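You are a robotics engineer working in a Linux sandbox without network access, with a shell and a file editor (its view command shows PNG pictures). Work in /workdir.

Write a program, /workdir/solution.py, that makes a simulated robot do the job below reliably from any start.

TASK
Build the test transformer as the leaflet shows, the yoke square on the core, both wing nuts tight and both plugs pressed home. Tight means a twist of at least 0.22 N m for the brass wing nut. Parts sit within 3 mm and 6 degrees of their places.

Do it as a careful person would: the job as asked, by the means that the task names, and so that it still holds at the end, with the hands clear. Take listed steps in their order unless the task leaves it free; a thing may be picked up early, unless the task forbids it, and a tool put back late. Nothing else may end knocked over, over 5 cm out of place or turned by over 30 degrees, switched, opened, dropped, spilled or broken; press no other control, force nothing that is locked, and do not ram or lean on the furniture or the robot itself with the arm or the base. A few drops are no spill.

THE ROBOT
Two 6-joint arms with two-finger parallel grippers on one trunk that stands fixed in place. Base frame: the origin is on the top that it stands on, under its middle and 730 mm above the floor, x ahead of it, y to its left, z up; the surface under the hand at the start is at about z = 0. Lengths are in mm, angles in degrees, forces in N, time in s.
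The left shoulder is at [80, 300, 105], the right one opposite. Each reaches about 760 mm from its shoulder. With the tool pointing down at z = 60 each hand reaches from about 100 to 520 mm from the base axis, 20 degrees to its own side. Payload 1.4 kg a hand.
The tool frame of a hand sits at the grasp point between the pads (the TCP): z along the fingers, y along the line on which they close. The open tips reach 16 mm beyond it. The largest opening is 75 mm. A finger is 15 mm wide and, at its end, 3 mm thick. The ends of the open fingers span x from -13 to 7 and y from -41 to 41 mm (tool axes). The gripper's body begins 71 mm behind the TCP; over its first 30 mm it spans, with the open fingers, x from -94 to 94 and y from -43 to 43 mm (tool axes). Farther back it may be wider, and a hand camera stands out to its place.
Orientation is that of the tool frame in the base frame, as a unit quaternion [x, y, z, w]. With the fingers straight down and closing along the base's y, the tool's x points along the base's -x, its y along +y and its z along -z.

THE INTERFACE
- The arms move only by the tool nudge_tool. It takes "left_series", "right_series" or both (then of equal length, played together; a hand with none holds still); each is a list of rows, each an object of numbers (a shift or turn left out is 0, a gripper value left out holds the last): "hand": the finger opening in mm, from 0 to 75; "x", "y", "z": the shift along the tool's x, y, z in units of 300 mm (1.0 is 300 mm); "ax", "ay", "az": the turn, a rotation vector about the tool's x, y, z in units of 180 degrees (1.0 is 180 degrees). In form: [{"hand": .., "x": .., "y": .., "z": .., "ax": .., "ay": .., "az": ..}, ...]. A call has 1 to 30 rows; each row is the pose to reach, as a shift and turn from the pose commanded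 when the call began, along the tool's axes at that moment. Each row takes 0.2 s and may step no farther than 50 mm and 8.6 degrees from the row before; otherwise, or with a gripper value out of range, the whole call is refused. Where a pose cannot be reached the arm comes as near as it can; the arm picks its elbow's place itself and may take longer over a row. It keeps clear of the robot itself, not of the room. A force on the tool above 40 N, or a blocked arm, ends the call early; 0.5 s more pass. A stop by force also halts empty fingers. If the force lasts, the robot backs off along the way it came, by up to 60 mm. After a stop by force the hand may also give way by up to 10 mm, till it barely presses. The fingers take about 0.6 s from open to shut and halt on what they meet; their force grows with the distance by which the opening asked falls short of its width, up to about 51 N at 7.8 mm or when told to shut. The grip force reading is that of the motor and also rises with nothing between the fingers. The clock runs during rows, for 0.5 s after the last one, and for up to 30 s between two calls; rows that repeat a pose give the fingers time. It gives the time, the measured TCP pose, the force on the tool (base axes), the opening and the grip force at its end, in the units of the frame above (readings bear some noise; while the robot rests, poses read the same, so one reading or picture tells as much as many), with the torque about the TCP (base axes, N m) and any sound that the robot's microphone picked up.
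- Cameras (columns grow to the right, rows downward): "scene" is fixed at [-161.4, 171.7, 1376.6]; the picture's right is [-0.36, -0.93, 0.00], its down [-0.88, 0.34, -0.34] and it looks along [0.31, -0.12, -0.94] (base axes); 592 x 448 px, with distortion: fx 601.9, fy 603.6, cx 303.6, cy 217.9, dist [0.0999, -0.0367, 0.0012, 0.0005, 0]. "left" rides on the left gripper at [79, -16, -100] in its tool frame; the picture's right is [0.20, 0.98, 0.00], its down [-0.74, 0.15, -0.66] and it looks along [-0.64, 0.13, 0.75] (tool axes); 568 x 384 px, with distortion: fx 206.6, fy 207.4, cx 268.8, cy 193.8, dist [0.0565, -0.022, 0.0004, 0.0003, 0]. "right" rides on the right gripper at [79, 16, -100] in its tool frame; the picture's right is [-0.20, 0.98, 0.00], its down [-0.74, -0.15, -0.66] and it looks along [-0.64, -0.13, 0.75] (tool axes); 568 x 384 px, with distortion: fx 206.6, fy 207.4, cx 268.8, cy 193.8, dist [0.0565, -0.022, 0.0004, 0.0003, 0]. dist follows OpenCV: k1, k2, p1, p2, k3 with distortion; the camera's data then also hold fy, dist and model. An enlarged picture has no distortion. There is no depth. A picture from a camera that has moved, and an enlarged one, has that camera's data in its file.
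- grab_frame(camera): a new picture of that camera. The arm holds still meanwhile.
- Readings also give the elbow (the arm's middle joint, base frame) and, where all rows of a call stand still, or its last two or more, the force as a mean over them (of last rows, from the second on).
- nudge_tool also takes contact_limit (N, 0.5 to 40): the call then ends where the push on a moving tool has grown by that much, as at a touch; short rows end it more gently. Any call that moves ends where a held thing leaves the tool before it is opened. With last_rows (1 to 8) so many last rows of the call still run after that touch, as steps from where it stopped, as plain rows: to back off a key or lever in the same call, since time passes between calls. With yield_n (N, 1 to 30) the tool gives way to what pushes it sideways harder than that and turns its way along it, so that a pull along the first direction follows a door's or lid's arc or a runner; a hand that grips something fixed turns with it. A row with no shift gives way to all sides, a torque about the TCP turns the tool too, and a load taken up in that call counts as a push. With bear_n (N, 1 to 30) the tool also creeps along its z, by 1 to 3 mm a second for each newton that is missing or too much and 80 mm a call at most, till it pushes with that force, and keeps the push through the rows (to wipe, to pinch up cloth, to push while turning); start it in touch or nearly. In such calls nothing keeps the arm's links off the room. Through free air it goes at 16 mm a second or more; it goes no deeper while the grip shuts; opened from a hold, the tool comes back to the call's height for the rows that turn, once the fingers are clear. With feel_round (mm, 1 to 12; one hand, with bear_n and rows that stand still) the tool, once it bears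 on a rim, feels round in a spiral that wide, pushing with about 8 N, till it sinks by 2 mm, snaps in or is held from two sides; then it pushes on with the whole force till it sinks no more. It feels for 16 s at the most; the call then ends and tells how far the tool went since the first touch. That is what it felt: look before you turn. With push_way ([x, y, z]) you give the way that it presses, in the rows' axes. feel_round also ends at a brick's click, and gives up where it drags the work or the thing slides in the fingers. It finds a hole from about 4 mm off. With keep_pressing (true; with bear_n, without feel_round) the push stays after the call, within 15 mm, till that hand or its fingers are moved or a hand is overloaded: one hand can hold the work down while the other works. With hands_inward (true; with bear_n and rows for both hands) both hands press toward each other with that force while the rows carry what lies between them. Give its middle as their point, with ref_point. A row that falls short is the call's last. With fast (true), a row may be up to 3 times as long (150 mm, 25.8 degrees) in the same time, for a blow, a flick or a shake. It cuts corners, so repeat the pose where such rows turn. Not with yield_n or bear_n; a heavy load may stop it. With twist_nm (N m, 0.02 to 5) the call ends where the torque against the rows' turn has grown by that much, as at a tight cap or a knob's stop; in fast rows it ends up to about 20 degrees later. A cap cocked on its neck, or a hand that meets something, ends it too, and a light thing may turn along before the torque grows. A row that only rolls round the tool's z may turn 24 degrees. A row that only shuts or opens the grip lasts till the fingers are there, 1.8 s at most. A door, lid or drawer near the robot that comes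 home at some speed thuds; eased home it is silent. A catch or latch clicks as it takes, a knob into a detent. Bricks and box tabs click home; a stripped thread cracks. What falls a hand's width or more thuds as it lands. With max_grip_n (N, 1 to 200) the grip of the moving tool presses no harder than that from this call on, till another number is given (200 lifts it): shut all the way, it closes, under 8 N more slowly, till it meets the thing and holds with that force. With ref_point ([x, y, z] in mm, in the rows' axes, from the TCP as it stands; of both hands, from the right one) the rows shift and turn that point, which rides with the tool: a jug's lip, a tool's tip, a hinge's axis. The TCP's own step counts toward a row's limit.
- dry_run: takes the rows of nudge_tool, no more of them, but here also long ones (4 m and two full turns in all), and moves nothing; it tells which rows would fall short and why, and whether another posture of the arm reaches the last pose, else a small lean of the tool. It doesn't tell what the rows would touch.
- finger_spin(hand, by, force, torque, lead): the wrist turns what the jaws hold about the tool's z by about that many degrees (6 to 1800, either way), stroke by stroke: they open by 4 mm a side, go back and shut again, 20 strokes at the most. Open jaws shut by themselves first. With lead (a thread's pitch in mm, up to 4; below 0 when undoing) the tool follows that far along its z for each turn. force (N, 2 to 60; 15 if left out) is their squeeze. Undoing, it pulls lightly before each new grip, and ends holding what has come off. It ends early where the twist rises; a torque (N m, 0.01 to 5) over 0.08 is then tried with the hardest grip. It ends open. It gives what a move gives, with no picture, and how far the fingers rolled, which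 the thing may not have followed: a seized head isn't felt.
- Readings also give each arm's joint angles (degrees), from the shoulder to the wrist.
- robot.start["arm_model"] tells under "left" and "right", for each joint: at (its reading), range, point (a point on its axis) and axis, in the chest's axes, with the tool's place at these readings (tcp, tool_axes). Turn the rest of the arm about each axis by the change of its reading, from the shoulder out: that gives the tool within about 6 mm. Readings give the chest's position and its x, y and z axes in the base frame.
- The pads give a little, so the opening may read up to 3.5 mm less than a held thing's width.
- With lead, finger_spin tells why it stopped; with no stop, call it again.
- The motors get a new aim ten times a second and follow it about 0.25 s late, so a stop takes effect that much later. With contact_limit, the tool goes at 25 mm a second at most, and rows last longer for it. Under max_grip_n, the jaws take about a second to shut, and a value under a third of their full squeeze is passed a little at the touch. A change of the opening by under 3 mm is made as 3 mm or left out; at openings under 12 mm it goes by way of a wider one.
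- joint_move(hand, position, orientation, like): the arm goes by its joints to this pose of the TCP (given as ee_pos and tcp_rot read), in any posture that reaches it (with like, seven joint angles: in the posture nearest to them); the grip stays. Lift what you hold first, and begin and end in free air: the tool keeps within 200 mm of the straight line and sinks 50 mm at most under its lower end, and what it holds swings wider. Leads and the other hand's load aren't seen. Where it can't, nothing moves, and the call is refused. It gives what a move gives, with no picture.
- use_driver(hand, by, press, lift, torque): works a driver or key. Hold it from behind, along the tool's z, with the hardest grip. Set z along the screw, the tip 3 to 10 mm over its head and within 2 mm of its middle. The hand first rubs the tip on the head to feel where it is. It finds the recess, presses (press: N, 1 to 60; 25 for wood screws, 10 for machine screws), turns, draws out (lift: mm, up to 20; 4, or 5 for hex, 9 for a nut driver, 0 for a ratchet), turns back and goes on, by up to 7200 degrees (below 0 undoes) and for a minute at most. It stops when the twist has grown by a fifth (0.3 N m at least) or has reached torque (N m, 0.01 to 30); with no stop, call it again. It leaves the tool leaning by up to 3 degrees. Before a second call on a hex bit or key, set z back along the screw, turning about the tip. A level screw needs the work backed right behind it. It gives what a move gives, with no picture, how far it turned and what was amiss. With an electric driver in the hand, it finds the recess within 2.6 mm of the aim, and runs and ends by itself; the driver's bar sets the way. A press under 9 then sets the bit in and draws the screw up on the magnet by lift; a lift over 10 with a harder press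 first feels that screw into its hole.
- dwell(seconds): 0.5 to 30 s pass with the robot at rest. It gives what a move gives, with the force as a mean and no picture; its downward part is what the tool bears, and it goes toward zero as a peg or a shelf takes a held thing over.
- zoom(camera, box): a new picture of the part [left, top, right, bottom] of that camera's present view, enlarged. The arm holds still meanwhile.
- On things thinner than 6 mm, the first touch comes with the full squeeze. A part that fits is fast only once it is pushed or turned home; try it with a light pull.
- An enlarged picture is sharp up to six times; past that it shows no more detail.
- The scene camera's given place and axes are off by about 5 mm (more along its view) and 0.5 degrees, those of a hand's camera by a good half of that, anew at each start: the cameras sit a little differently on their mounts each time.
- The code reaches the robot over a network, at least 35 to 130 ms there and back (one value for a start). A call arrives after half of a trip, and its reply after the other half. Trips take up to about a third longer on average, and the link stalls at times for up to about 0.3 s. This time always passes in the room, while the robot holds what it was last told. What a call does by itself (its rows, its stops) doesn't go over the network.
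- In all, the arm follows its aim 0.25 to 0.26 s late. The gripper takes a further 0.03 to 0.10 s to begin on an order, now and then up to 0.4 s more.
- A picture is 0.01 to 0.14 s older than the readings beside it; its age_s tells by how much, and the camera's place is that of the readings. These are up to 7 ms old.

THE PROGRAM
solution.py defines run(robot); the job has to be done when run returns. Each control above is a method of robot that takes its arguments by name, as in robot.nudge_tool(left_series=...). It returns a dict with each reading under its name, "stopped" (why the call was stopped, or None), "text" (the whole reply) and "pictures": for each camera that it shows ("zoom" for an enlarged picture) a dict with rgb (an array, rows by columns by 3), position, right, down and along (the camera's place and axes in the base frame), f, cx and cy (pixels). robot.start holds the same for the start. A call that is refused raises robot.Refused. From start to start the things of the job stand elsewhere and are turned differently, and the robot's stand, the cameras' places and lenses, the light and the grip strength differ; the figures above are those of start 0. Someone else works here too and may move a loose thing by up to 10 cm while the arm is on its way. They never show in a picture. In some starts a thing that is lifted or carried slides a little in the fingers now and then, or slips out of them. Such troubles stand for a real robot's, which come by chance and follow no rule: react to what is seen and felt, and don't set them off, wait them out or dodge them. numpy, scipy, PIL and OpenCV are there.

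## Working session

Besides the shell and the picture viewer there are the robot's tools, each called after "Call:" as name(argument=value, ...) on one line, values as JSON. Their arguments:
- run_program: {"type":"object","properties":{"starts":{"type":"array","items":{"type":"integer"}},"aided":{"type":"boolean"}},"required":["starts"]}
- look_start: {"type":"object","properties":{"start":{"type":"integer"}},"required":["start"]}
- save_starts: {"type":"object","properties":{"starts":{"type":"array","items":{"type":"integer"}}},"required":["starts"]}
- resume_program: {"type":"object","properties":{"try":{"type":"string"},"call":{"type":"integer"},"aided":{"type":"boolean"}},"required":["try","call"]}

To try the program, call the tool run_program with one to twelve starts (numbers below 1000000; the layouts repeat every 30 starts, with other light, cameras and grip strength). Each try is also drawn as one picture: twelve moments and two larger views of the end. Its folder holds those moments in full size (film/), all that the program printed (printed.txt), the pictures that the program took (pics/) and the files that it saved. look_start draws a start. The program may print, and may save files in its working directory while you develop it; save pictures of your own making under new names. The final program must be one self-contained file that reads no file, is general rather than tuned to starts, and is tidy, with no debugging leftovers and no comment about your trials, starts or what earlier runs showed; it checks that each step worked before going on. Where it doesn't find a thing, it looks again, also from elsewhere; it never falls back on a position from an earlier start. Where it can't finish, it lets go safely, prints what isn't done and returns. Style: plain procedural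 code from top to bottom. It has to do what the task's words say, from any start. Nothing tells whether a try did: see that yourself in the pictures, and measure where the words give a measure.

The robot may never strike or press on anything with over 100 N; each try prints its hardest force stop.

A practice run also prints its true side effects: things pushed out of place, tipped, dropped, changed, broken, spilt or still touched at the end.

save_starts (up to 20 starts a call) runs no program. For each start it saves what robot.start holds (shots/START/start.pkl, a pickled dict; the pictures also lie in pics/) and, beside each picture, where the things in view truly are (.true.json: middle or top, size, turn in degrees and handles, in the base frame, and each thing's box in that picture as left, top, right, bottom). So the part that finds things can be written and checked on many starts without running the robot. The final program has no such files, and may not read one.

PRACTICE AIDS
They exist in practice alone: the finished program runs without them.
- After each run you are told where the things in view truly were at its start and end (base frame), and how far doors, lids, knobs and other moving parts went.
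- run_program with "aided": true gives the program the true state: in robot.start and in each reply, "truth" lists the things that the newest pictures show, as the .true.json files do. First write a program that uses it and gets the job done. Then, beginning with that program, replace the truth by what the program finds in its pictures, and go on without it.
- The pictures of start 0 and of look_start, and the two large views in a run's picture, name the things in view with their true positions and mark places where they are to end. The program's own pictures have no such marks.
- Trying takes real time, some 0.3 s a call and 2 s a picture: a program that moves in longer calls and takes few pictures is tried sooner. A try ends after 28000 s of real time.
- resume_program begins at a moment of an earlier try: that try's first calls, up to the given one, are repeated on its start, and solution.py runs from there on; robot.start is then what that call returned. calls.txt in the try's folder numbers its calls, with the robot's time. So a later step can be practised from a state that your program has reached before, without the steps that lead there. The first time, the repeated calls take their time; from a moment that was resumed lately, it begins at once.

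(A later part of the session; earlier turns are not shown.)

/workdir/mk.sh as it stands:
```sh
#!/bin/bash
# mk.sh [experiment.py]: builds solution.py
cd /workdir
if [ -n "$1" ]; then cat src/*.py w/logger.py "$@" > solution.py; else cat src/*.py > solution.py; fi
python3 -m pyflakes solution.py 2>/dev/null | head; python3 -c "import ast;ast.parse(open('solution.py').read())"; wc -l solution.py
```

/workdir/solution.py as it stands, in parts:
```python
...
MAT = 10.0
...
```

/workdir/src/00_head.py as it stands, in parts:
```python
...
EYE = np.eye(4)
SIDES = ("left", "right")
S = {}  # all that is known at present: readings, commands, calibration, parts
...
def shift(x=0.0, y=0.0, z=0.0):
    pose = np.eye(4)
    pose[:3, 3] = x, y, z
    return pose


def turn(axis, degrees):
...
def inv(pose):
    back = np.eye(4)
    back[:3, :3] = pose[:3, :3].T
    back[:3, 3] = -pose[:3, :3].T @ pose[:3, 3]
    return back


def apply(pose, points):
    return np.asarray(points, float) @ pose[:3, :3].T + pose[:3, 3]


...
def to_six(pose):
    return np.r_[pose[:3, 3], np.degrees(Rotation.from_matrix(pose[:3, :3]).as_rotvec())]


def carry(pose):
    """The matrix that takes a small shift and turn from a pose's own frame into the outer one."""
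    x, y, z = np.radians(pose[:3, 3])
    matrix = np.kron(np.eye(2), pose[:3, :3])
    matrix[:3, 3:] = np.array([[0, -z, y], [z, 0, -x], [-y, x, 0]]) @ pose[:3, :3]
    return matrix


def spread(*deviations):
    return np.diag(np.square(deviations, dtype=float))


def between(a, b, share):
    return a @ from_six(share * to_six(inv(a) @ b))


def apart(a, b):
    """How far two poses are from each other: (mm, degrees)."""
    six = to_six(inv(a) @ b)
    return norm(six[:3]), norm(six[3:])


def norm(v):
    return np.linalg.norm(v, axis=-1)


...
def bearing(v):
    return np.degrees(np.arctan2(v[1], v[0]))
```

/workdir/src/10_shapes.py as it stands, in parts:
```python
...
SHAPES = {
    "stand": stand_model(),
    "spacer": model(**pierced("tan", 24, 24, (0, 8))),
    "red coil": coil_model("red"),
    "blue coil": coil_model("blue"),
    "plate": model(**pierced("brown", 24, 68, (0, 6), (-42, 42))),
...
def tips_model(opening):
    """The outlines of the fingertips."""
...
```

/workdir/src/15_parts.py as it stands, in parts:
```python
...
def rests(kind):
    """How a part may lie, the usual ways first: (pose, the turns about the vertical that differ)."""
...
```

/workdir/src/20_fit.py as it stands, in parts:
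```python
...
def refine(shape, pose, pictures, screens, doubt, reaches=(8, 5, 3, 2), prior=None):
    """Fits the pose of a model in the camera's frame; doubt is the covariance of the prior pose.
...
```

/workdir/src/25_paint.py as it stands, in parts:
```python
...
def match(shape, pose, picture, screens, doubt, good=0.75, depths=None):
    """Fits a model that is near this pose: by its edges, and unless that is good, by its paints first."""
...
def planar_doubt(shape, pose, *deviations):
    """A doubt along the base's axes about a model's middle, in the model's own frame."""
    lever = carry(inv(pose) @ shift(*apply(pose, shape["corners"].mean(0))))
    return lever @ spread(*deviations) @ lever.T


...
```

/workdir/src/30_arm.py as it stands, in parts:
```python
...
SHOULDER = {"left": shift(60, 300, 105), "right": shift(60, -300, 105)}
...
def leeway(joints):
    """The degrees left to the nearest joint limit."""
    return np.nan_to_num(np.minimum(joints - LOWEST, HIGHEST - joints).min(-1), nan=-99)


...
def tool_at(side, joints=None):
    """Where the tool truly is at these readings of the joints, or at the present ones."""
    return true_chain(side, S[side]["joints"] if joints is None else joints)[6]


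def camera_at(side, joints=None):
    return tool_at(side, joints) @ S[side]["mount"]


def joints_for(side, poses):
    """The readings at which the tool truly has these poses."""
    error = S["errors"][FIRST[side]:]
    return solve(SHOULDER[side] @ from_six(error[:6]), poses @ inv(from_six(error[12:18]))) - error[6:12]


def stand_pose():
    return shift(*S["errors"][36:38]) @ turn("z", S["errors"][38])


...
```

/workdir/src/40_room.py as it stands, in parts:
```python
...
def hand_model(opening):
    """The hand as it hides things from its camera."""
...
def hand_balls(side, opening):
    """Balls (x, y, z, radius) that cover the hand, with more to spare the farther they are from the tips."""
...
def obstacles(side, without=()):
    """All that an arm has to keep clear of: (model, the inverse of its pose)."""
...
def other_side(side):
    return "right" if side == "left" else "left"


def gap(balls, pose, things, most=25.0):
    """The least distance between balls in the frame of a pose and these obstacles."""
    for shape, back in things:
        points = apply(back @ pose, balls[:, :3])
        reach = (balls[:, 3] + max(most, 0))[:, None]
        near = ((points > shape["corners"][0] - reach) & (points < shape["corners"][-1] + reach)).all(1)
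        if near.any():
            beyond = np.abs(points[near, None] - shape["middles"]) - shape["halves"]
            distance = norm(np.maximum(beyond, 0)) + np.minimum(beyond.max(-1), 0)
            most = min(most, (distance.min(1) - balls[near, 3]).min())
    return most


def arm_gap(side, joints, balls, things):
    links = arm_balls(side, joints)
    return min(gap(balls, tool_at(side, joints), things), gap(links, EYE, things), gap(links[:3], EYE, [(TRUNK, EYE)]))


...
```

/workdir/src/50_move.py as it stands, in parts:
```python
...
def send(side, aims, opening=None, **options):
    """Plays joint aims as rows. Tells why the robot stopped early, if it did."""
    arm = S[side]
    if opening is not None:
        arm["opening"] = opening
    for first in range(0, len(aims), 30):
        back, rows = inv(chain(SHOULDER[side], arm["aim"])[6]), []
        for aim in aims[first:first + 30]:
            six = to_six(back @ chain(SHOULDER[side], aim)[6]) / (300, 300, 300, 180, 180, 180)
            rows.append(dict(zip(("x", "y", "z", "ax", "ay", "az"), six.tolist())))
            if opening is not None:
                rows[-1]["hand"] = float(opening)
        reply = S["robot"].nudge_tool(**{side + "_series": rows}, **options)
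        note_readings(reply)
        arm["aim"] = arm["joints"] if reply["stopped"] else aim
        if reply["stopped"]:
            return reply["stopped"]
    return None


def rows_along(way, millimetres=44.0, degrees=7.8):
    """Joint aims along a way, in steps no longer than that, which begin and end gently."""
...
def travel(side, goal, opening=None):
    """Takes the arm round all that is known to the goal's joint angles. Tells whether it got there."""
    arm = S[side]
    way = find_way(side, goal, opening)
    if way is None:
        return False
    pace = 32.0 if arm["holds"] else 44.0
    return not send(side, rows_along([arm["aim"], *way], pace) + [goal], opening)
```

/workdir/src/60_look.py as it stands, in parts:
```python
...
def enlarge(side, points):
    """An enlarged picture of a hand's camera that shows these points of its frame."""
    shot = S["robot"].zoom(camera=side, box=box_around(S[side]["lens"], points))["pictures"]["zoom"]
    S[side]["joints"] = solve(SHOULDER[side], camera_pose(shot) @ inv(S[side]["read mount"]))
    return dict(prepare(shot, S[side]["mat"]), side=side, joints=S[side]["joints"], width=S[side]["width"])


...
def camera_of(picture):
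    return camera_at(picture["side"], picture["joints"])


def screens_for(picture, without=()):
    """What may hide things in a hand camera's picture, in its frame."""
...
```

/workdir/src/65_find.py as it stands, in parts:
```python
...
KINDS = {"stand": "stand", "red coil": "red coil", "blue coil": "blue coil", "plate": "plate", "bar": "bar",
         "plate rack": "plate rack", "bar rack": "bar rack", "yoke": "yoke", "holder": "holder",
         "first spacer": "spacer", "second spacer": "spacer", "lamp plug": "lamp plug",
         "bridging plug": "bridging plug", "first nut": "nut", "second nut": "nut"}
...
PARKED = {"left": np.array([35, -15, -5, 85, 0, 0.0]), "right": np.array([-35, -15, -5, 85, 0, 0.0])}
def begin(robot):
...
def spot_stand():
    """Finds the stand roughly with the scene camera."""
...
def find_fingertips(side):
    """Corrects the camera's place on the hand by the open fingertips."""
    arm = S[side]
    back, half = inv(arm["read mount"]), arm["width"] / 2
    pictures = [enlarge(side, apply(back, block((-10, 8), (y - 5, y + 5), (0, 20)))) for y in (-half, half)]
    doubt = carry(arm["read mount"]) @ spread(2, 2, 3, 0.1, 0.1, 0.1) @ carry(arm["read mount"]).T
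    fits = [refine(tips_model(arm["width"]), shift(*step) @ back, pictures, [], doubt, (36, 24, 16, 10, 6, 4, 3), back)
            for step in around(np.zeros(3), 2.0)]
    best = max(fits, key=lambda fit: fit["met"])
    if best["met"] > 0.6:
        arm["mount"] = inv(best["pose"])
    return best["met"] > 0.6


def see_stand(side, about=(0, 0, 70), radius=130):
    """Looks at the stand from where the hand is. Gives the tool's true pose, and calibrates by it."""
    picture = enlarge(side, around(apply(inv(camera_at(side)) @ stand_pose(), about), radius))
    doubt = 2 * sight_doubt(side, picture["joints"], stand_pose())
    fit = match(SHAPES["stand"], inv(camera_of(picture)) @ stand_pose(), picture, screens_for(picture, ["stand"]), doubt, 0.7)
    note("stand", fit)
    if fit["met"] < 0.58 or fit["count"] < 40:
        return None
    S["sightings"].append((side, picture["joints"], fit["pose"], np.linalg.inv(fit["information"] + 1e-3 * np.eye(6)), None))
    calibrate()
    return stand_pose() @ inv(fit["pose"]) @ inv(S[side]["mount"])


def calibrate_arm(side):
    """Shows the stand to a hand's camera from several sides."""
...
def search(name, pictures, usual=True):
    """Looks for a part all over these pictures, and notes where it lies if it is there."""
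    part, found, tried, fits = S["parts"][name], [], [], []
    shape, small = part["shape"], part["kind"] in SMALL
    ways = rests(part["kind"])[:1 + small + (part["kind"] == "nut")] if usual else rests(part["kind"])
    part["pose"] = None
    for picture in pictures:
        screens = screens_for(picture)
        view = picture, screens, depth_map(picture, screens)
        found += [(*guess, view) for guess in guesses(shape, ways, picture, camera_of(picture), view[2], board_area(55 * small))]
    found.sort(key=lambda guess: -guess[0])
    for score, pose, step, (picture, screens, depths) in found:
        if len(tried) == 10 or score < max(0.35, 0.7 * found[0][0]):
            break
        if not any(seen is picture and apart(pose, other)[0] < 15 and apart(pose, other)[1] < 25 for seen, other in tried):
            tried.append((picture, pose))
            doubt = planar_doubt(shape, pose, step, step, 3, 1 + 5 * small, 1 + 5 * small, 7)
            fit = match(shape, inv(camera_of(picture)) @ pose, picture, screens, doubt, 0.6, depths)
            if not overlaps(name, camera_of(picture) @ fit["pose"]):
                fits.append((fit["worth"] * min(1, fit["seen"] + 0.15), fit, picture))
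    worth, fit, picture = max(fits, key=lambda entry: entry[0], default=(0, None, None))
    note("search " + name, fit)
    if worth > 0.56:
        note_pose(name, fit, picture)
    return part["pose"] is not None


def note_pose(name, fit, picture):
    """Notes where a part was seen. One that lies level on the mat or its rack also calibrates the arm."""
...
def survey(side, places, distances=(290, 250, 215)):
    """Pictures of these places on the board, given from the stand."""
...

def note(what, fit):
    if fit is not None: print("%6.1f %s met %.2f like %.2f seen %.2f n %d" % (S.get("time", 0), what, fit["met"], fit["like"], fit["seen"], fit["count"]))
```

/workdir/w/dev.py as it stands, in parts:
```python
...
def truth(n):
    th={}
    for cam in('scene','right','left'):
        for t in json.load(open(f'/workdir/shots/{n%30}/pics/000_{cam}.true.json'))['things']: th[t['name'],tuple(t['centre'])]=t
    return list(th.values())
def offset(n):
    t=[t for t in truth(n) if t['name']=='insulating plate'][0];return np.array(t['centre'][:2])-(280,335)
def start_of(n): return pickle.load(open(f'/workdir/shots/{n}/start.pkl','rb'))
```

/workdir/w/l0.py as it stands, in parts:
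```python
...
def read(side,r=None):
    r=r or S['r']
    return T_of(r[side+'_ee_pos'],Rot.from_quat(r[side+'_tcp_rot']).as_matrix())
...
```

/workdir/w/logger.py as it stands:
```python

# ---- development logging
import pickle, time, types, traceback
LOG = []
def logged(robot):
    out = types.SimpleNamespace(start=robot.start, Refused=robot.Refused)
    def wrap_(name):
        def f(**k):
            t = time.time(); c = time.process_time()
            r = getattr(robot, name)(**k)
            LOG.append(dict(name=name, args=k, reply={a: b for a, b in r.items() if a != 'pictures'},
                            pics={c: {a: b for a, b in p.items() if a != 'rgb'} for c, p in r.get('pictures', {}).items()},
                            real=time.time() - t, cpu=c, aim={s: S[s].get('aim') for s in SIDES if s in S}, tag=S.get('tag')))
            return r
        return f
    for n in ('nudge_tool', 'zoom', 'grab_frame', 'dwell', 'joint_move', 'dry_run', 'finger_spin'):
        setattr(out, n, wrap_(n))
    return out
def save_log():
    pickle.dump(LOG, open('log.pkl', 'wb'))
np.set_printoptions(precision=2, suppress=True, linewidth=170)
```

View /workdir/w/a.png

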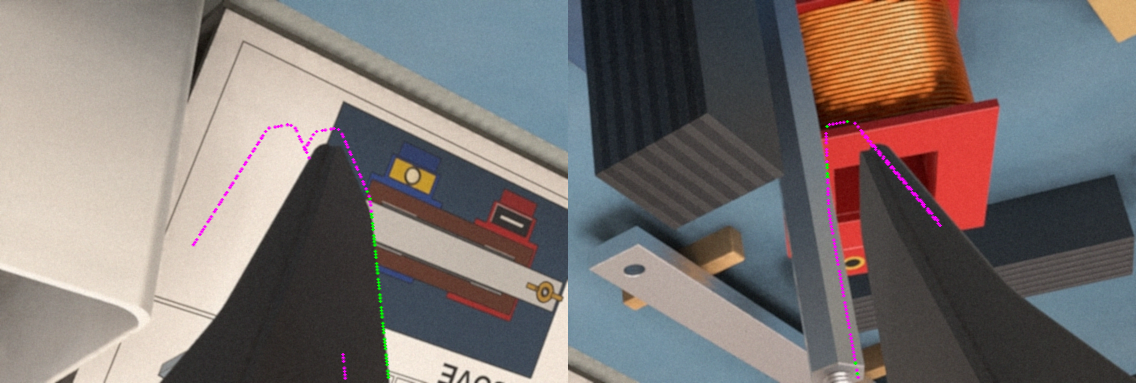

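```bash
cd /workdir && python3 - <<'E'
s=open('src/65_find.py').read()
old=s[s.index('    doubt = carry(arm["read mount"]) @ spread(2, 2, 3'):s.index('def see_stand')]
new='''    doubt = carry(arm["read mount"]) @ spread(3, 3, 5, 0.1, 0.1, 0.1) @ carry(arm["read mount"]).T
    tips = tips_model(arm["width"])
    fits = [refine(tips, shift(x, y, z) @ back, pictures, [], doubt, (30, 22, 15, 10, 6, 4, 3), back)
            for x in (-3.5, 0, 3.5) for y in (-3, 0, 3) for z in (-8, 0, 8)]
    best = max(fits, key=lambda fit: fit["met"])
    print("tips", side, round(best["met"], 2), (best["pose"] @ inv(back))[:3, 3].round(1))
    if best["met"] > 0.72:
        arm["mount"] = inv(best["pose"])
    return best["met"] > 0.72


'''
s=s.replace(old,new)
s=s.replace('''Gives the tool's true pose, and calibrates by it."""''','''Gives its pose as it shows from there, and calibrates by it."""''')
s=s.replace('''    return stand_pose() @ inv(fit["pose"]) @ inv(S[side]["mount"])''','''    return camera_of(picture) @ fit["pose"]''')
s=s.replace('''picture, screens, doubt, 0.6, depths)
            if not overlaps''','''picture, screens, doubt, 0.8, depths)
            if not overlaps''')
s=s.replace('''def note(what, fit):''','''def at_rest(kind, pose):
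    """The pose in which a part would rest that was seen like this, or None if it is near none."""
    middle = SHAPES[kind]["corners"].mean(0)
    for rest, _ in rests(kind):
        spin = pose[:3, :3] @ rest[:3, :3].T
        near = turn("z", bearing((spin[0, 0] + spin[1, 1], spin[1, 0] - spin[0, 1]))) @ rest
        miss = apply(pose, middle) - apply(near, middle)
        if abs(miss[2]) < 4 and apart(pose, near)[1] < (11 if kind == "nut" else 6):
            return shift(*miss[:2]) @ near
    return None


def frame_part(side, shape, pose, margin):
    """An enlarged picture of a model at this pose."""
    corners = shape["corners"]
    return enlarge(side, apply(inv(camera_at(side)) @ pose, corners + margin * np.sign(corners - corners.mean(0))))


def see_part(side, name, unsure=4.0):
    """Looks at a loose part from where the hand is. Tells whether it is still about where it was."""
    part = S["parts"][name]
    shape, rest = part["shape"], at_rest(part["kind"], part["pose"])
    pose, tilt = (part["pose"], 5) if rest is None else (rest, 1)
    picture = frame_part(side, shape, pose, 4 + 2 * unsure)
    doubt = planar_doubt(shape, pose, unsure, unsure, 3 if rest is None else 1.5, tilt, tilt, 1 + unsure)
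    fit = match(shape, inv(camera_of(picture)) @ pose, picture, screens_for(picture, [name]), doubt, 0.8)
    note("see " + name, fit)
    if fit["worth"] > 0.56:
        note_pose(name, fit, picture)
    return fit["worth"] > 0.56


def see_held(side, unsure=2.0):
    """Looks how the part sits in the hand. Tells whether it is there."""
    arm = S[side]
    shape, back = S["parts"][arm["holds"]]["shape"], inv(arm["mount"])
    picture = frame_part(side, shape, tool_at(side) @ arm["grip"], 4 + 2 * unsure)
    lever = carry(inv(arm["grip"]) @ shift(0, 0, 8))
    screens = [(hand_model(round(picture["width"])), back, 1.5)]
    for scale in (unsure, 3 * unsure):
        doubt = lever @ spread(scale, 1, scale, 1.5, 2 * scale, 1.5) @ lever.T
        fit = match(shape, back @ arm["grip"], picture, screens, doubt, 0.75)
        note("held " + arm["holds"], fit)
        if fit["worth"] > 0.55:
            print("   moved in hand", to_six(shift(0, 0, -8) @ arm["mount"] @ fit["pose"] @ inv(arm["grip"]) @ shift(0, 0, 8)).round(1))
            arm["grip"] = arm["mount"] @ fit["pose"]
            return True
    return False


def note(what, fit):''')
open('src/65_find.py','w').write(s)

s=open('src/40_room.py').read()
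old=s[s.index('def gap(balls'):s.index('def arm_gap')]
new='''def gaps(balls, poses, things, most=25.0):
    """For each pose: the least distance between balls in its frame and these obstacles."""
    least = np.full(len(poses), float(most))
    for shape, back in things:
        local = back @ poses
        points = balls[:, :3] @ local[:, :3, :3].transpose(0, 2, 1) + local[:, None, :3, 3]
        reach = balls[:, 3:] + most
        pose, ball = np.nonzero(((points > shape["corners"][0] - reach) & (points < shape["corners"][-1] + reach)).all(-1))
        if len(pose):
            beyond = np.abs(points[pose, ball][:, None] - shape["middles"]) - shape["halves"]
            distance = norm(np.maximum(beyond, 0)) + np.minimum(beyond.max(-1), 0)
            np.minimum.at(least, pose, distance.min(1) - balls[ball, 3])
    return least


def gap(balls, pose, things):
    return gaps(balls, pose[None], things)[0]


'''
s=s.replace(old,new);open('src/40_room.py','w').write(s)

s=open('src/50_move.py').read()
s+='''def glide(side, goal, step=10.0, opening=None, **options):
    """Moves the tool straight to a pose nearby, leading it by as much as it trails now."""
    arm, start = S[side], tool_at(side)
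    distance, angle = apart(start, goal)
    count = int(max(distance / step, angle / 3.5)) + 1
    shares = [*(np.arange(1, count) / count), 1 - 0.25 / count, 1, 1]
    aims = joints_for(side, np.array([between(start, goal, share) for share in shares]))
    if leeway(aims).min() < -1:
        return "out of reach"
    return send(side, aims + arm["aim"] - arm["joints"], opening, **options)


def settle(side, goal, within=0.3):
    """Glides to a pose in free air and makes up for the joints' friction till the readings are there."""
    arm, stopped = S[side], glide(side, goal)
    for _ in range(4):
        miss = apart(tool_at(side), goal)
        if stopped or (miss[0] < within and miss[1] < 2 * within) or miss[0] > 8:
            break
        stopped = send(side, [arm["aim"] + 0.8 * (joints_for(side, goal) - arm["joints"])] * 2)
    print("   settled", _, (tool_at(side) - goal)[:3, 3].round(2), stopped or "")
    return stopped


def open_to(side, opening):
    return send(side, [S[side]["aim"]] * 4, opening)


'''
s=s.replace('''    return not send(side, rows_along([arm["aim"], *way], pace) + [goal], opening)''','''    stopped = send(side, rows_along([arm["aim"], *way], pace) + [goal], opening)
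    if apart(tool_at(side, arm["aim"]), tool_at(side))[0] > 8:
        arm["aim"] = arm["joints"]
    return not stopped''')
s=s.replace('''        if reply["stopped"]:
            return''','''        if reply["stopped"]:
            print("   STOPPED", reply["stopped"])
            return''')
open('src/50_move.py','w').write(s)
E
cat > src/70_grips.py <<'E'
# ---------------------------------------------------------------- choosing a grip

ALONG_X, ALONG_Y, ALONG_Z = turn("z", 90), EYE, turn("x", 90)
COIL_SITES = ([(shift(x, 0, z) @ ALONG_Y, 56, (x != 0) * 8 + (z < 9) * 8) for x in (0, -16, 16) for z in (48.75, 1.25)]
              + [(shift(x, y, 25) @ ALONG_Z, 50, 8) for x, y in ((0, 20), (0, -20), (18, 0), (0, 0))])
# Where the pads may meet a part: (a frame whose y is the line on which they close, the width there, a cost).
SITES = {"spacer": [(shift(0, 0, 6) @ way, 48, 0) for way in (ALONG_X, ALONG_Y)],
         "red coil": COIL_SITES, "blue coil": COIL_SITES,
         "plate": [(shift(0, y, 4.5) @ ALONG_X, 48, abs(y) / 4) for y in (0, -20, 20)],
         "yoke": [(shift(0, 0, 17) @ ALONG_X, 26, 0)],
         "bar": [(shift(0, 0, 6) @ ALONG_X, 22, 0)],
         "nut": [(shift(0, 0, 14), 34, 0)] + [(turn("z", -19.5 * s) @ shift(3 * s, 0, 13.5), 33, 2) for s in (1, -1)],
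         "bridging plug": [(shift(0, 0, 15), 32, 0), (shift(0, 0, 17) @ ALONG_X, 13, 3)],
         "lamp plug": [(shift(0, 0, 10), 32, 0), (shift(0, 0, 11) @ ALONG_X, 13, 3)]}
# The points of a pad (x, z) that may come to lie on a site; the farther from its edges, the better.
PAD = [(-2, 0), (-1, 4), (0, 7)] + [(x, z) for z in (9, 10, 11, 12, 13) for x in (-3, 0, 3)]
ROOMY, RELEASED = 12, 7  # by how much the fingers open beyond a part's width to take it, and to leave it


@lru_cache(maxsize=None)
def grips(kind):
    """All grips on a kind of part: the tool's poses in its frame, the widths and the costs."""
    rows = [(site @ turn("y", angle) @ turn("z", flip) @ shift(-x, 0, -z), width, cost + (z / 6.5) ** 2 + abs(x) / 6)
            for site, width, cost in SITES[kind] for angle in range(0, 360, 5) for flip in (0, 180) for x, z in PAD]
    return tuple(np.array(column) for column in zip(*rows))


def strain(side, tools, rises):
    """What it costs an arm to have the tool at these poses and above them; infinite where it can't."""
    spare = np.min([leeway(joints_for(side, shift(0, 0, rise) @ tools)) for rise in rises], axis=0)
    tilt = np.degrees(np.arccos(np.clip(-tools[..., 2, 2], -1, 1)))
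    return np.where((spare > 2.5) & (tilt < 80), 0.5 * np.maximum(9 - spare, 0) + (tilt / 35) ** 2, np.inf)


def crowding(side, tools, openings, things, rises):
    """What it costs to have the hand this near to things, here and on its way up; infinite where it touches."""
    costs = np.zeros(len(tools))
    for opening in np.unique(openings):
        own, balls = openings == opening, hand_balls(side, min(opening, 75))
        least = np.min([gaps(balls, shift(0, 0, rise) @ tools[own], things[1:], 6) for rise in rises], axis=0)
        free = (least > 0.2) & (gaps(balls, tools[own], things[:1], 1) > -0.3)
        costs[own] = np.where(free, 5 * (1 - least / 6) ** 2, np.inf)
    return costs


def above_mat(tools, widths):
    tips = np.array([(x, s, z) for x, z in ((6, 16), (-5, 16), (-75, -45), (97, -107)) for s in (-1, 1)], float)
    heights = tools[..., 2, [0, 2]] @ tips[:, [0, 2]].T + tools[..., 2, 3:]
    return heights.min(-1) - np.abs(tools[..., 2, 1]) * (widths / 2 + 8) > MAT - 0.3


def cheapest(costs, more):
    """The index with the least cost once a further cost is added, which is only worked out where it matters."""
    order = np.argsort(costs)[:np.isfinite(costs).sum()]
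    best, least = None, np.inf
    for first in range(0, min(len(order), 6000), 150):
        some = order[first:first + 150]
        if costs[some[0]] >= least:
            break
        totals = costs[some] + more(some)
        if totals.min() < least:
            best, least = some[totals.argmin()], totals.min()
    return best, least


def things_around(side, name):
    """The obstacles for planning: the other arm will make way."""
    things = obstacles(side, [name])
    return things[:1] + things[3:]


def choose_grip(side, name, start, goals, entry, extra=None):
    """The best grip for taking a part from a pose to one of the goals: (cost, side, tool in the part, width, goal)."""
    part = S["parts"][name]
    tools, widths, costs = grips(part["kind"])
    itself = (part["shape"], inv(start))
    over_mat = abs(start[1, 3] - stand_pose()[1, 3]) < 425
    costs = costs + np.where(above_mat(start @ tools, widths + 2 * MAT * 0) | (not over_mat), strain(side, start @ tools, (0, 60)), np.inf)
    tools, widths, costs = (column[np.isfinite(costs)] for column in (tools, widths, costs))
    ends = goals[:, None] @ tools
    costs = np.where(above_mat(ends, widths), costs + strain(side, ends, (0, entry + 25)), np.inf)
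    if extra is not None:
        costs = costs + extra(side, goals, ends)
    things = things_around(side, name)

    def more(some):
        goal, grip = np.unravel_index(some, costs.shape)
        return (crowding(side, start @ tools[grip], widths[grip] + ROOMY, things + [itself], (0, 12, 30))
                + crowding(side, ends[goal, grip], widths[grip] + RELEASED, things, np.arange(0, entry + 20, 14)))

    best, cost = cheapest(costs.ravel(), more)
    if best is None:
        return np.inf, side, None, None, None
    goal, grip = np.unravel_index(best, costs.shape)
    far_side = (start[1, 3] + goals[goal][1, 3] - 2 * stand_pose()[1, 3]) * (-1 if side == "left" else 1)
    return cost + 4 * (far_side > 0), side, tools[grip], widths[grip], goals[goal]


def free_spots(name, count=2):
    """Places on the mat where a part can be put down and taken anew, with room for the hand."""
    part, things = S["parts"][name], things_around("left", name)[1:]
    places = np.array([stand_pose() @ shift(x, y, 25) for x in range(-90, 111, 25) for y in range(-385, 386, 35)])
    room = gaps(np.zeros((1, 4)), places, things, 170) - np.ptp(part["shape"]["corners"], axis=0).max() / 2
    span = np.min([norm(places[:, :2, 3] - SHOULDER[side][:2, 3]) for side in SIDES], axis=0)
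    costs = np.maximum(70 - room, 0) + 0.2 * np.abs(span - 290) + 0.08 * norm(places[:, :2, 3] - part["pose"][:2, 3])
    spots = []
    for k in np.argsort(costs):
        if room[k] > 15 and len(spots) < count and all(norm(places[k, :2, 3] - spot) > 70 for spot in spots):
            spots.append(places[k, :2, 3])
    return spots


def plan(name, goals, entry, extra=None):
    """The next move that brings a part toward one of its goals, and whether it ends there.

    Where no grip suits both ends, the part is first put down elsewhere, turned or stood up.
    """
    part = S["parts"][name]
    direct = min((choose_grip(side, name, part["pose"], goals, entry, extra) for side in SIDES), key=lambda move: move[0])
    if direct[0] < 22:
        return direct[1:], True
    ways = [rest for rest, _ in rests(part["kind"]) if rest[2, 3] < MAT + 0.1 or part["kind"] not in ("plate", "bar")]
    ways = ways[:1] if "plug" in name else ways
    best, least = (direct[1:], True), direct[0]
    for spot in free_spots(name):
        side = "left" if spot[1] > stand_pose()[1, 3] else "right"
        stops = np.array([shift(*spot) @ turn("z", angle) @ shift(*-apply(rest, part["shape"]["corners"].mean(0))[:2]) @ rest
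                          for rest in ways for angle in range(0, 360, 30)])
        onward = np.array([min(choose_grip(s, name, stop, goals, entry, extra)[0] for s in SIDES) for stop in stops])
        if np.isfinite(onward).any():
            nearness = [min(apart(stop, good)[1] for good in stops[np.isfinite(onward)]) for stop in stops]
            onward = np.minimum(onward, 60 + np.array(nearness) / 3)
            move = choose_grip(side, name, part["pose"], stops, 0, lambda *_: onward[:, None])
            if move[0] < least:
                best, least = (move[1:], False), move[0]
        if least < 60:
            break
    return best if np.isfinite(least) else (None, False)


E
cat > w/t8.py <<'E'
import sys; sys.path.insert(0,'/workdir/w')
import dev
from dev import *
import types,time
KIND={'fibre spacer':'spacer','red coil':'red coil','blue coil':'blue coil','insulating plate':'plate','iron yoke':'yoke','clamp bar':'bar','brass wing nut':'nut','bridging plug':'bridging plug','lamp plug':'lamp plug'}
def world(n):
    begin(types.SimpleNamespace(start=start_of(n%30)));S['errors'][36:38]=offset(n)+(345,0);S['parts']['stand'].update(seat=EYE,pose=stand_pose());P=S['parts']
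    for s in SIDES: S[s]['joints']=S[s]['aim']=PARKED[s]
    P['holder']['pose']=shift(*(offset(n)+(370,-335)),10);P['plate rack']['pose']=shift(*(offset(n)+(280,335)),10);P['bar rack']['pose']=shift(*(offset(n)+(455,270)),10)
    for t in sorted(truth(n),key=lambda t:-t['centre'][1]):
        if t['name'] not in KIND: continue
        kind=KIND[t['name']];name=[k for k in KINDS if KINDS[k]==kind and P[k]['pose'] is None][0];sh=SHAPES[kind]
        R=turn('z',t['yaw']+90)@(turn('y',t['tilt'])@turn('z',19.5*(kind=='nut')*(-1)**(n%2)) if t['tilt']>45 else EYE)
        pose=shift(*t['centre'])@R@shift(*-sh['corners'].mean(0));r=at_rest(kind,pose);P[name]['pose']=pose if r is None else r
def tl(T): return '%+.0f/%.0f'%(np.degrees(np.arccos(-T[2,2]))*np.sign(-T[2,0]),bearing(-T[:2,0]))
if __name__=='__main__':
  for n in map(int,sys.argv[1:]):
    world(n);P=S['parts'];line='';t0=time.time()
    Q=lambda k:[turn('z',a) for a in range(0,360,k)]
    for name,seat,k,entry in[('first spacer',shift(0,42,54),90,66),('second spacer',shift(0,-42,54),90,66),('red coil',shift(0,42,62),360,58),('blue coil',shift(0,-42,62),360,58),('plate',shift(0,0,112),180,8),('yoke',shift(0,0,120),180,0),('bar',shift(0,0,146),180,22),('first nut',shift(0,90,166),30,2),('second nut',shift(0,-90,166),30,2),('bridging plug',shift(-36.1,42,120),180,8),('lamp plug',shift(-36.1,-42,120),180,8)]:
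        goals=np.array([stand_pose()@seat@q for q in Q(k)]);line+=' | '+name.split()[-1 if 'first' in name or 'second' in name else 0][:3]
        for it in range(4):
            m,final=plan(name,goals,entry)
            if m is None: line+=' NONE';break
            side,g,w,goal=m;line+=' %s %s>%s'%(side[0],tl(P[name]['pose']@g),tl(goal@g));P[name]['pose']=goal
            if final: break
        P[name]['pose']=goals[0]
    print(n,'%.0fs'%(time.time()-t0),line,flush=True)
E
python3 w/t8.py 0 1 2 & python3 w/t8.py 7 12 24; wait
```

```text
7 28s  | spa l +10/-90>+10/-90 | spa r +20/-0>+20/90 | red l +35/91>+35/-0 | blu r +5/3>+5/120 r -35/120>-35/-180 | pla l +10/90>+10/-90 | yok l +15/94>+15/-90 | bar l +25/90>+25/-90 | nut r -20/-52>+70/20 | nut r +45/63>-45/-70 | bri r +50/13>+50/-0 | lam r +0/-0>+0/150 r +50/-30>-40/-180
12 13s  | spa l +20/-79>+20/-90 | spa r +15/-23>+15/90 | red l +60/25>+60/-0 | blu r +60/-2>+60/-0 | pla l +25/-90>+25/-90 | yok l +30/-86>+30/-90 | bar l +35/-90>+35/-90 | nut r +0/43>+0/-90 r -25/-90>+65/70 | nut r +20/30>+20/-0 | bri r +20/24>+20/-150 r -40/-150>+50/-0 | lam r -17/-131>-35/-120 r -25/60>+65/-0
0 53s  | spa l +15/-0>+15/-90 | spa r +15/92>+15/90 | red l +60/25>+60/-0 | blu r +25/49>+25/120 l +50/-60>+50/-0 | pla l +20/-90>+20/-90 | yok l +20/-86>+20/-90 | bar l +30/-90>+30/-90 | nut NONE | nut r +20/30>+20/30 | bri r -15/55>+75/-0 | lam r -20/120>+70/-0
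1 26s  | spa l +15/-54>+15/-90 | spa r +15/90>+15/90 | red l +55/-57>+55/-0 | blu r +25/3>+25/120 l +50/-60>+50/-0 | pla l +20/-90>+20/-90 | yok l +20/-86>+20/-90 | bar l +30/-90>+30/-90 | nut r +40/24>-50/170 | nut r -15/-12>+75/79 | bri r -20/-79>+70/-0 | lam r -1/18>+5/-120 r -40/-120>+50/-0
24 49s  | spa l +15/-0>+15/-90 | spa r +20/1>+20/90 | red l -20/62>-20/120 l +55/-60>+55/-0 | blu r +5/45>+5/150 r +60/-30>+60/-0 | pla l +15/90>+15/-90 | yok l +15/-20>+15/-90 | bar l -25/-90>-25/90 | nut r -40/169>+50/70 | nut r +0/16>+0/150 r -35/150>+55/40 | bri r +50/-0>+50/-0 | lam r +45/5>-45/-180
2 23s  | spa l +15/76>+15/-90 | spa r +20/36>+20/90 | red l +60/25>+60/-0 | blu r +60/-20>+60/-0 | pla l +15/90>+15/-90 | yok l +20/-86>+20/-90 | bar l +25/90>+25/-90 | nut r -0/127>-0/-60 r -35/120>+55/40 | nut r +40/-9>+40/120 r -35/120>+55/40 | bri r +45/-78>-45/-180 | lam r +0/-29>+0/120 r -35/120>+55/-0
```

```bash
cd /workdir && python3 - <<'E'
s=open('src/70_grips.py').read()
s=s.replace("widths + 2 * MAT * 0)","widths)")
s=s.replace('''ROOMY, RELEASED = 12, 7  # by how much the fingers open beyond a part's width to take it, and to leave it''','''ROOMY, NARROW = 13, 6  # by how much the fingers open beyond a part's width''')
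s=s.replace('''        return (crowding(side, start @ tools[grip], widths[grip] + ROOMY, things + [itself], (0, 12, 30))
                + crowding(side, ends[goal, grip], widths[grip] + RELEASED, things, np.arange(0, entry + 20, 14)))
''','''        taking = crowding(side, start @ tools[grip], widths[grip] + NARROW, things, (0, 12, 30))
        taking += crowding(side, start @ tools[grip], widths[grip] + 14, things[:1] + [itself], (0, 12))
        return taking + crowding(side, ends[goal, grip], widths[grip] + NARROW, things, np.arange(0, entry + 20, 14))
''')
open('src/70_grips.py','w').write(s)
E
(python3 w/t8.py $(seq 0 14) > w/p1.txt 2>&1 &  python3 w/t8.py $(seq 15 29) > w/p2.txt 2>&1 &) 
cat > src/75_handle.py <<'E'
# ---------------------------------------------------------------- taking and leaving parts

def park(side):
    return np.abs(S[side]["joints"] - PARKED[side]).max() < 3 or travel(side, PARKED[side])


def tips_height(tool):
    return apply(tool, [(6, 0, 16), (-5, 0, 16)])[:, 2].min()


def room_to_open(side, name, tool, width):
    """How wide the fingers may open round a part without touching its neighbours."""
    things = things_around(side, name)[1:]
    for opening in range(min(width + ROOMY, 75), width + NARROW, -2):
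        balls = hand_balls(side, opening)
        if min(gap(balls, shift(0, 0, rise) @ tool, things) for rise in (0, 12, 30)) > (opening - width) / 2 - 2:
            return opening
    return width + NARROW


def rise(side, height, opening=None):
    """Lifts the tool straight up by that much, or as far as the arm allows."""
    tool = tool_at(side)
    heights = [h for h in np.arange(height, 0, -4.0) if leeway(joints_for(side, shift(0, 0, h) @ tool)) > 0.5]
    return glide(side, shift(0, 0, heights[0]) @ tool, 14, opening) if heights else "out of reach"


def holding(side):
    """Whether the fingers are as far apart as the held part is wide."""
    arm = S[side]
    return bool(arm["holds"]) and -5 < arm["width"] - arm["held width"] < 3


def let_go(side, pose):
    """Opens the fingers a little, notes the part at this pose, and takes the hand up and away from it."""
    arm = S[side]
    name, arm["holds"] = arm["holds"], None
    open_to(side, room_to_open(side, name, tool_at(side), arm["held width"]))
    S["parts"][name]["pose"] = pose


def pick(side, name, grip, width):
    """Takes a part up with this grip, after a look from above and one from near. Tells whether it is held."""
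    arm, part = S[side], S["parts"][name]
    planned, opening = part["pose"], room_to_open(side, name, part["pose"] @ grip, width)
    top = apply(planned, part["shape"]["corners"])[:, 2].max() - tips_height(planned @ grip)
    if not (park(other_side(side)) and travel(side, joints_for(side, shift(0, 0, min(60, top + 45)) @ planned @ grip), opening)):
        return False
    for unsure, height in ((5.0, top + 5), (2.0, 0)):
        if not see_part(side, name, unsure):
            part["pose"] = None
            return False
        distance, angle = apart(planned @ grip, part["pose"] @ grip)
        if distance > 14 or angle > 14:
            return False
        tool = part["pose"] @ grip
        if glide(side, shift(0, 0, height) @ tool) if height else settle(side, tool, 0.6):
            rise(side, 40)
            return False
    closed = tool_at(side)
    send(side, [arm["aim"]] * 6, 0)
    print("   closed", name, arm["width"], "of", width)
    arm.update({"holds": name, "held width": width, "grip": inv(closed) @ part["pose"]})
    arm["grip"] = shift(0, (inv(grip) - arm["grip"])[1, 3]) @ arm["grip"]
    if not holding(side):
        let_go(side, part["pose"])
        rise(side, 50)
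        return False
    part["pose"] = None
    rise(side, 45)
    return holding(side) and see_held(side)


def carry_to(side, pose):
    """Carries the held part to this pose in free air."""
    goal = joints_for(side, pose @ inv(S[side]["grip"]))
    return leeway(goal) > 0 and travel(side, goal) and holding(side) and see_held(side)


def put_down(side, pose):
    """Sets the held part on the mat, to take it anew."""
    arm = S[side]
    if not carry_to(side, shift(0, 0, 22) @ pose):
        return False
    glide(side, shift(0, 0, 4) @ pose @ inv(arm["grip"]))
    glide(side, shift(0, 0, -1.5) @ pose @ inv(arm["grip"]), 2)
    let_go(side, pose)
    rise(side, 60)
    return True


def line_up(side, seat, height, within=0.45):
    """Brings the held part to this height over its seat on the stand, by eye. Gives the seat's pose."""
    arm = S[side]
    for look in range(5):
        stand = see_stand(side, seat[:3, 3] * (0.5, 0.5, 0) + (0, 0, 90), 115)
        if stand is None:
            return None
        goal = shift(0, 0, height) @ stand @ seat
        miss = to_six(inv(goal) @ tool_at(side) @ arm["grip"])
        print("   off by", miss.round(2))
        if norm(miss[:2]) < within and abs(miss[2]) < 1.2 and norm(miss[3:]) < 1.0:
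            break
        if settle(side, goal @ inv(arm["grip"])):
            return None
    return stand @ seat


def lower_onto(side, name, seat, entry):
    """Threads the held part onto what stands in its way down, from the entry on, and lowers it to its seat."""
    arm = S[side]
    if not carry_to(side, shift(0, 0, entry + 14) @ stand_pose() @ seat):
        return False
    for attempt in range(8):
        goal = line_up(side, seat, entry + 3)
        if goal is None:
            return False
        depth = max(entry - 6, -1.5)
        glide(side, shift(0, 0, depth) @ goal @ inv(arm["grip"]), 2.5)
        short = (tool_at(side) @ arm["grip"] - goal)[2, 3] - depth
        print("   peck short", round(short, 2), arm["force"], (tool_at(side) @ arm["grip"] - goal)[:2, 3].round(2))
        if short < 2.8:
            break
        glide(side, shift(0, 0, entry + 4) @ goal @ inv(arm["grip"]))
        if not (holding(side) and see_held(side)):
            return False
    else:
        return False
    if depth > 0:
        glide(side, shift(0, 0, -1.5) @ goal @ inv(arm["grip"]), 7)
    print("   down", (tool_at(side) @ arm["grip"] - goal)[:3, 3].round(2), arm["force"])
    let_go(side, goal)
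    S["parts"][name]["seat"] = seat
    rise(side, max(entry + 15, 35))
    return True


E
cat > w/e4.py <<'E'
def run(robot):
    begin(logged(robot))
    try:
        assert spot_stand()
        print(S['errors'][36:])
        P=[]
        for side in SIDES:
            s=1 if side=='left' else -1
            S['headroom']=185
            assert calibrate_arm(side)
            S['headroom']=95
            P+=survey(side,[(-50,130*s),(95,130*s),(95,270*s),(95,390*s),(-50,390*s),(-50,270*s)])
            park(side)
        for name in KINDS:
            if name!='stand' and 'rack' not in name: search(name,P)
        Q=lambda k:[turn('z',a) for a in range(0,360,k)]
        sp=sorted(['first spacer','second spacer'],key=lambda n:-S['parts'][n]['pose'][1,3])
        for name,seat,k,entry in[(sp[0],shift(0,42,54),90,66),(sp[1],shift(0,-42,54),90,66),('red coil',shift(0,42,62),360,58),('blue coil',shift(0,-42,62),360,58),('plate',shift(0,0,112),180,8),('yoke',shift(0,0,120),180,0),('bar',shift(0,0,146),180,22)]:
            for it in range(4):
                if S['parts'][name]['pose'] is None: print('lost',name);return
                m,final=plan(name,np.array([stand_pose()@seat@q for q in Q(k)]),entry)
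                side,g,w,goal=m;print('PLAN',name,side,final,'tilt %.0f'%np.degrees(np.arccos(-(goal@g)[2,2])),'call',len(LOG))
                if not pick(side,name,g,w):
                    if S[side]['holds']: return
                    continue
                if final:
                    if not lower_onto(side,name,inv(stand_pose())@goal,entry): return
                    break
                if not put_down(side,goal): return
            else: return
    except Exception: traceback.print_exc(file=__import__('sys').stdout)
    finally:
        save_log();pickle.dump({k:v for k,v in S.items() if k!='robot'},open('state.pkl','wb'))
E
./mk.sh w/e4.py; sleep 420; cat w/p1.txt w/p2.txt | awk -F'|' '{printf "%s", $1; for(i=2;i<=NF;i++) if (i==4||i==5||i>=9||$i ~ /NONE/) printf "|%s",$i; print ""}' | sed 's/  */ /g' | cut -c1-230
```

```text
1493 solution.py
0 23s | red l +60/25>+60/-0 | blu r +25/49>+25/120 l +50/-60>+50/-0 | nut r -15/-91>+75/10 | nut r +20/30>+20/30 | bri r -15/55>+75/-0 | lam r -20/120>+70/-0
1 26s | red l +55/-57>+55/-0 | blu r +25/3>+25/120 l +50/-60>+50/-0 | nut r +40/24>-50/170 | nut r -15/-12>+75/79 | bri r -20/-79>+70/-0 | lam r -1/18>+5/-120 r -40/-120>+50/-0
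2 25s | red l +60/25>+60/-0 | blu r +60/-20>+60/-0 | nut r -0/127>-0/-60 r -35/120>+55/40 | nut r +10/-9>+10/120 r -35/120>+55/40 | bri r +45/-78>-45/-180 | lam r +0/-29>+0/120 r -35/120>+55/-0
Traceback (most recent call last):
 File "/workdir/w/t8.py", line 23, in <module>
 m,final=plan(name,goals,entry)
 ~~~~^^^^^^^^^^^^^^^^^^
 File "/workdir/src/70_grips.py", line 120, in plan
 direct = min((choose_grip(side, name, part["pose"], goals, entry, extra) for side in SIDES), key=lambda move: move[0])
 File "/workdir/src/70_grips.py", line 120, in <genexpr>
 direct = min((choose_grip(side, name, part["pose"], goals, entry, extra) for side in SIDES), key=lambda move: move[0])
 ~~~~~~~~~~~^^^^^^^^^^^^^^^^^^^^^^^^^^^^^^^^^^^^^^^^^^^^^^^
 File "/workdir/src/70_grips.py", line 76, in choose_grip
 itself = (part["shape"], inv(start))
 ~~~^^^^^^^
 File "/workdir/src/00_head.py", line 39, in inv
 back[:3, :3] = pose[:3, :3].T
 ~~~~^^^^^^^^
TypeError: 'NoneType' object is not subscriptable
15 7s | red r +55/99>+55/-0 | blu r -40/-74>-40/-180 | nut r -15/48>+75/20 | nut r +40/-26>-50/-70 | bri r -20/-86>-20/90 r +45/90>-45/-180 | lam r +35/-65>-55/-180
16 50s | red l +5/16>+5/90 l +50/-90>+50/-0 | blu r +40/31>+40/90 l +60/-90>+60/-0 | nut r -35/127>+55/40 | nut r -5/-110>-5/-60 r -35/120>+55/40 | bri r +50/68>-40/-180 | lam NONE
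Traceback (most recent call last):
 File "/workdir/w/t8.py", line 23, in <module>
 m,final=plan(name,goals,entry)
 ~~~~^^^^^^^^^^^^^^^^^^
 File "/workdir/src/70_grips.py", line 120, in plan
 direct = min((choose_grip(side, name, part["pose"], goals, entry, extra) for side in SIDES), key=lambda move: move[0])
 File "/workdir/src/70_grips.py", line 120, in <genexpr>
 direct = min((choose_grip(side, name, part["pose"], goals, entry, extra) for side in SIDES), key=lambda move: move[0])
 ~~~~~~~~~~~^^^^^^^^^^^^^^^^^^^^^^^^^^^^^^^^^^^^^^^^^^^^^^^
 File "/workdir/src/70_grips.py", line 76, in choose_grip
 itself = (part["shape"], inv(start))
 ~~~^^^^^^^
 File "/workdir/src/00_head.py", line 39, in inv
 back[:3, :3] = pose[:3, :3].T
 ~~~~^^^^^^^^
TypeError: 'NoneType' object is not subscriptable
```

```bash
cd /workdir && sed -i "s/        for it in range(4):/        for it in range(4*(P[name]['pose'] is not None)):/" w/t8.py && (nice -n 19 python3 w/t8.py $(seq 3 14) $(seq 17 29) > w/p1.txt 2>&1 &)
```

```text
(no output)
```

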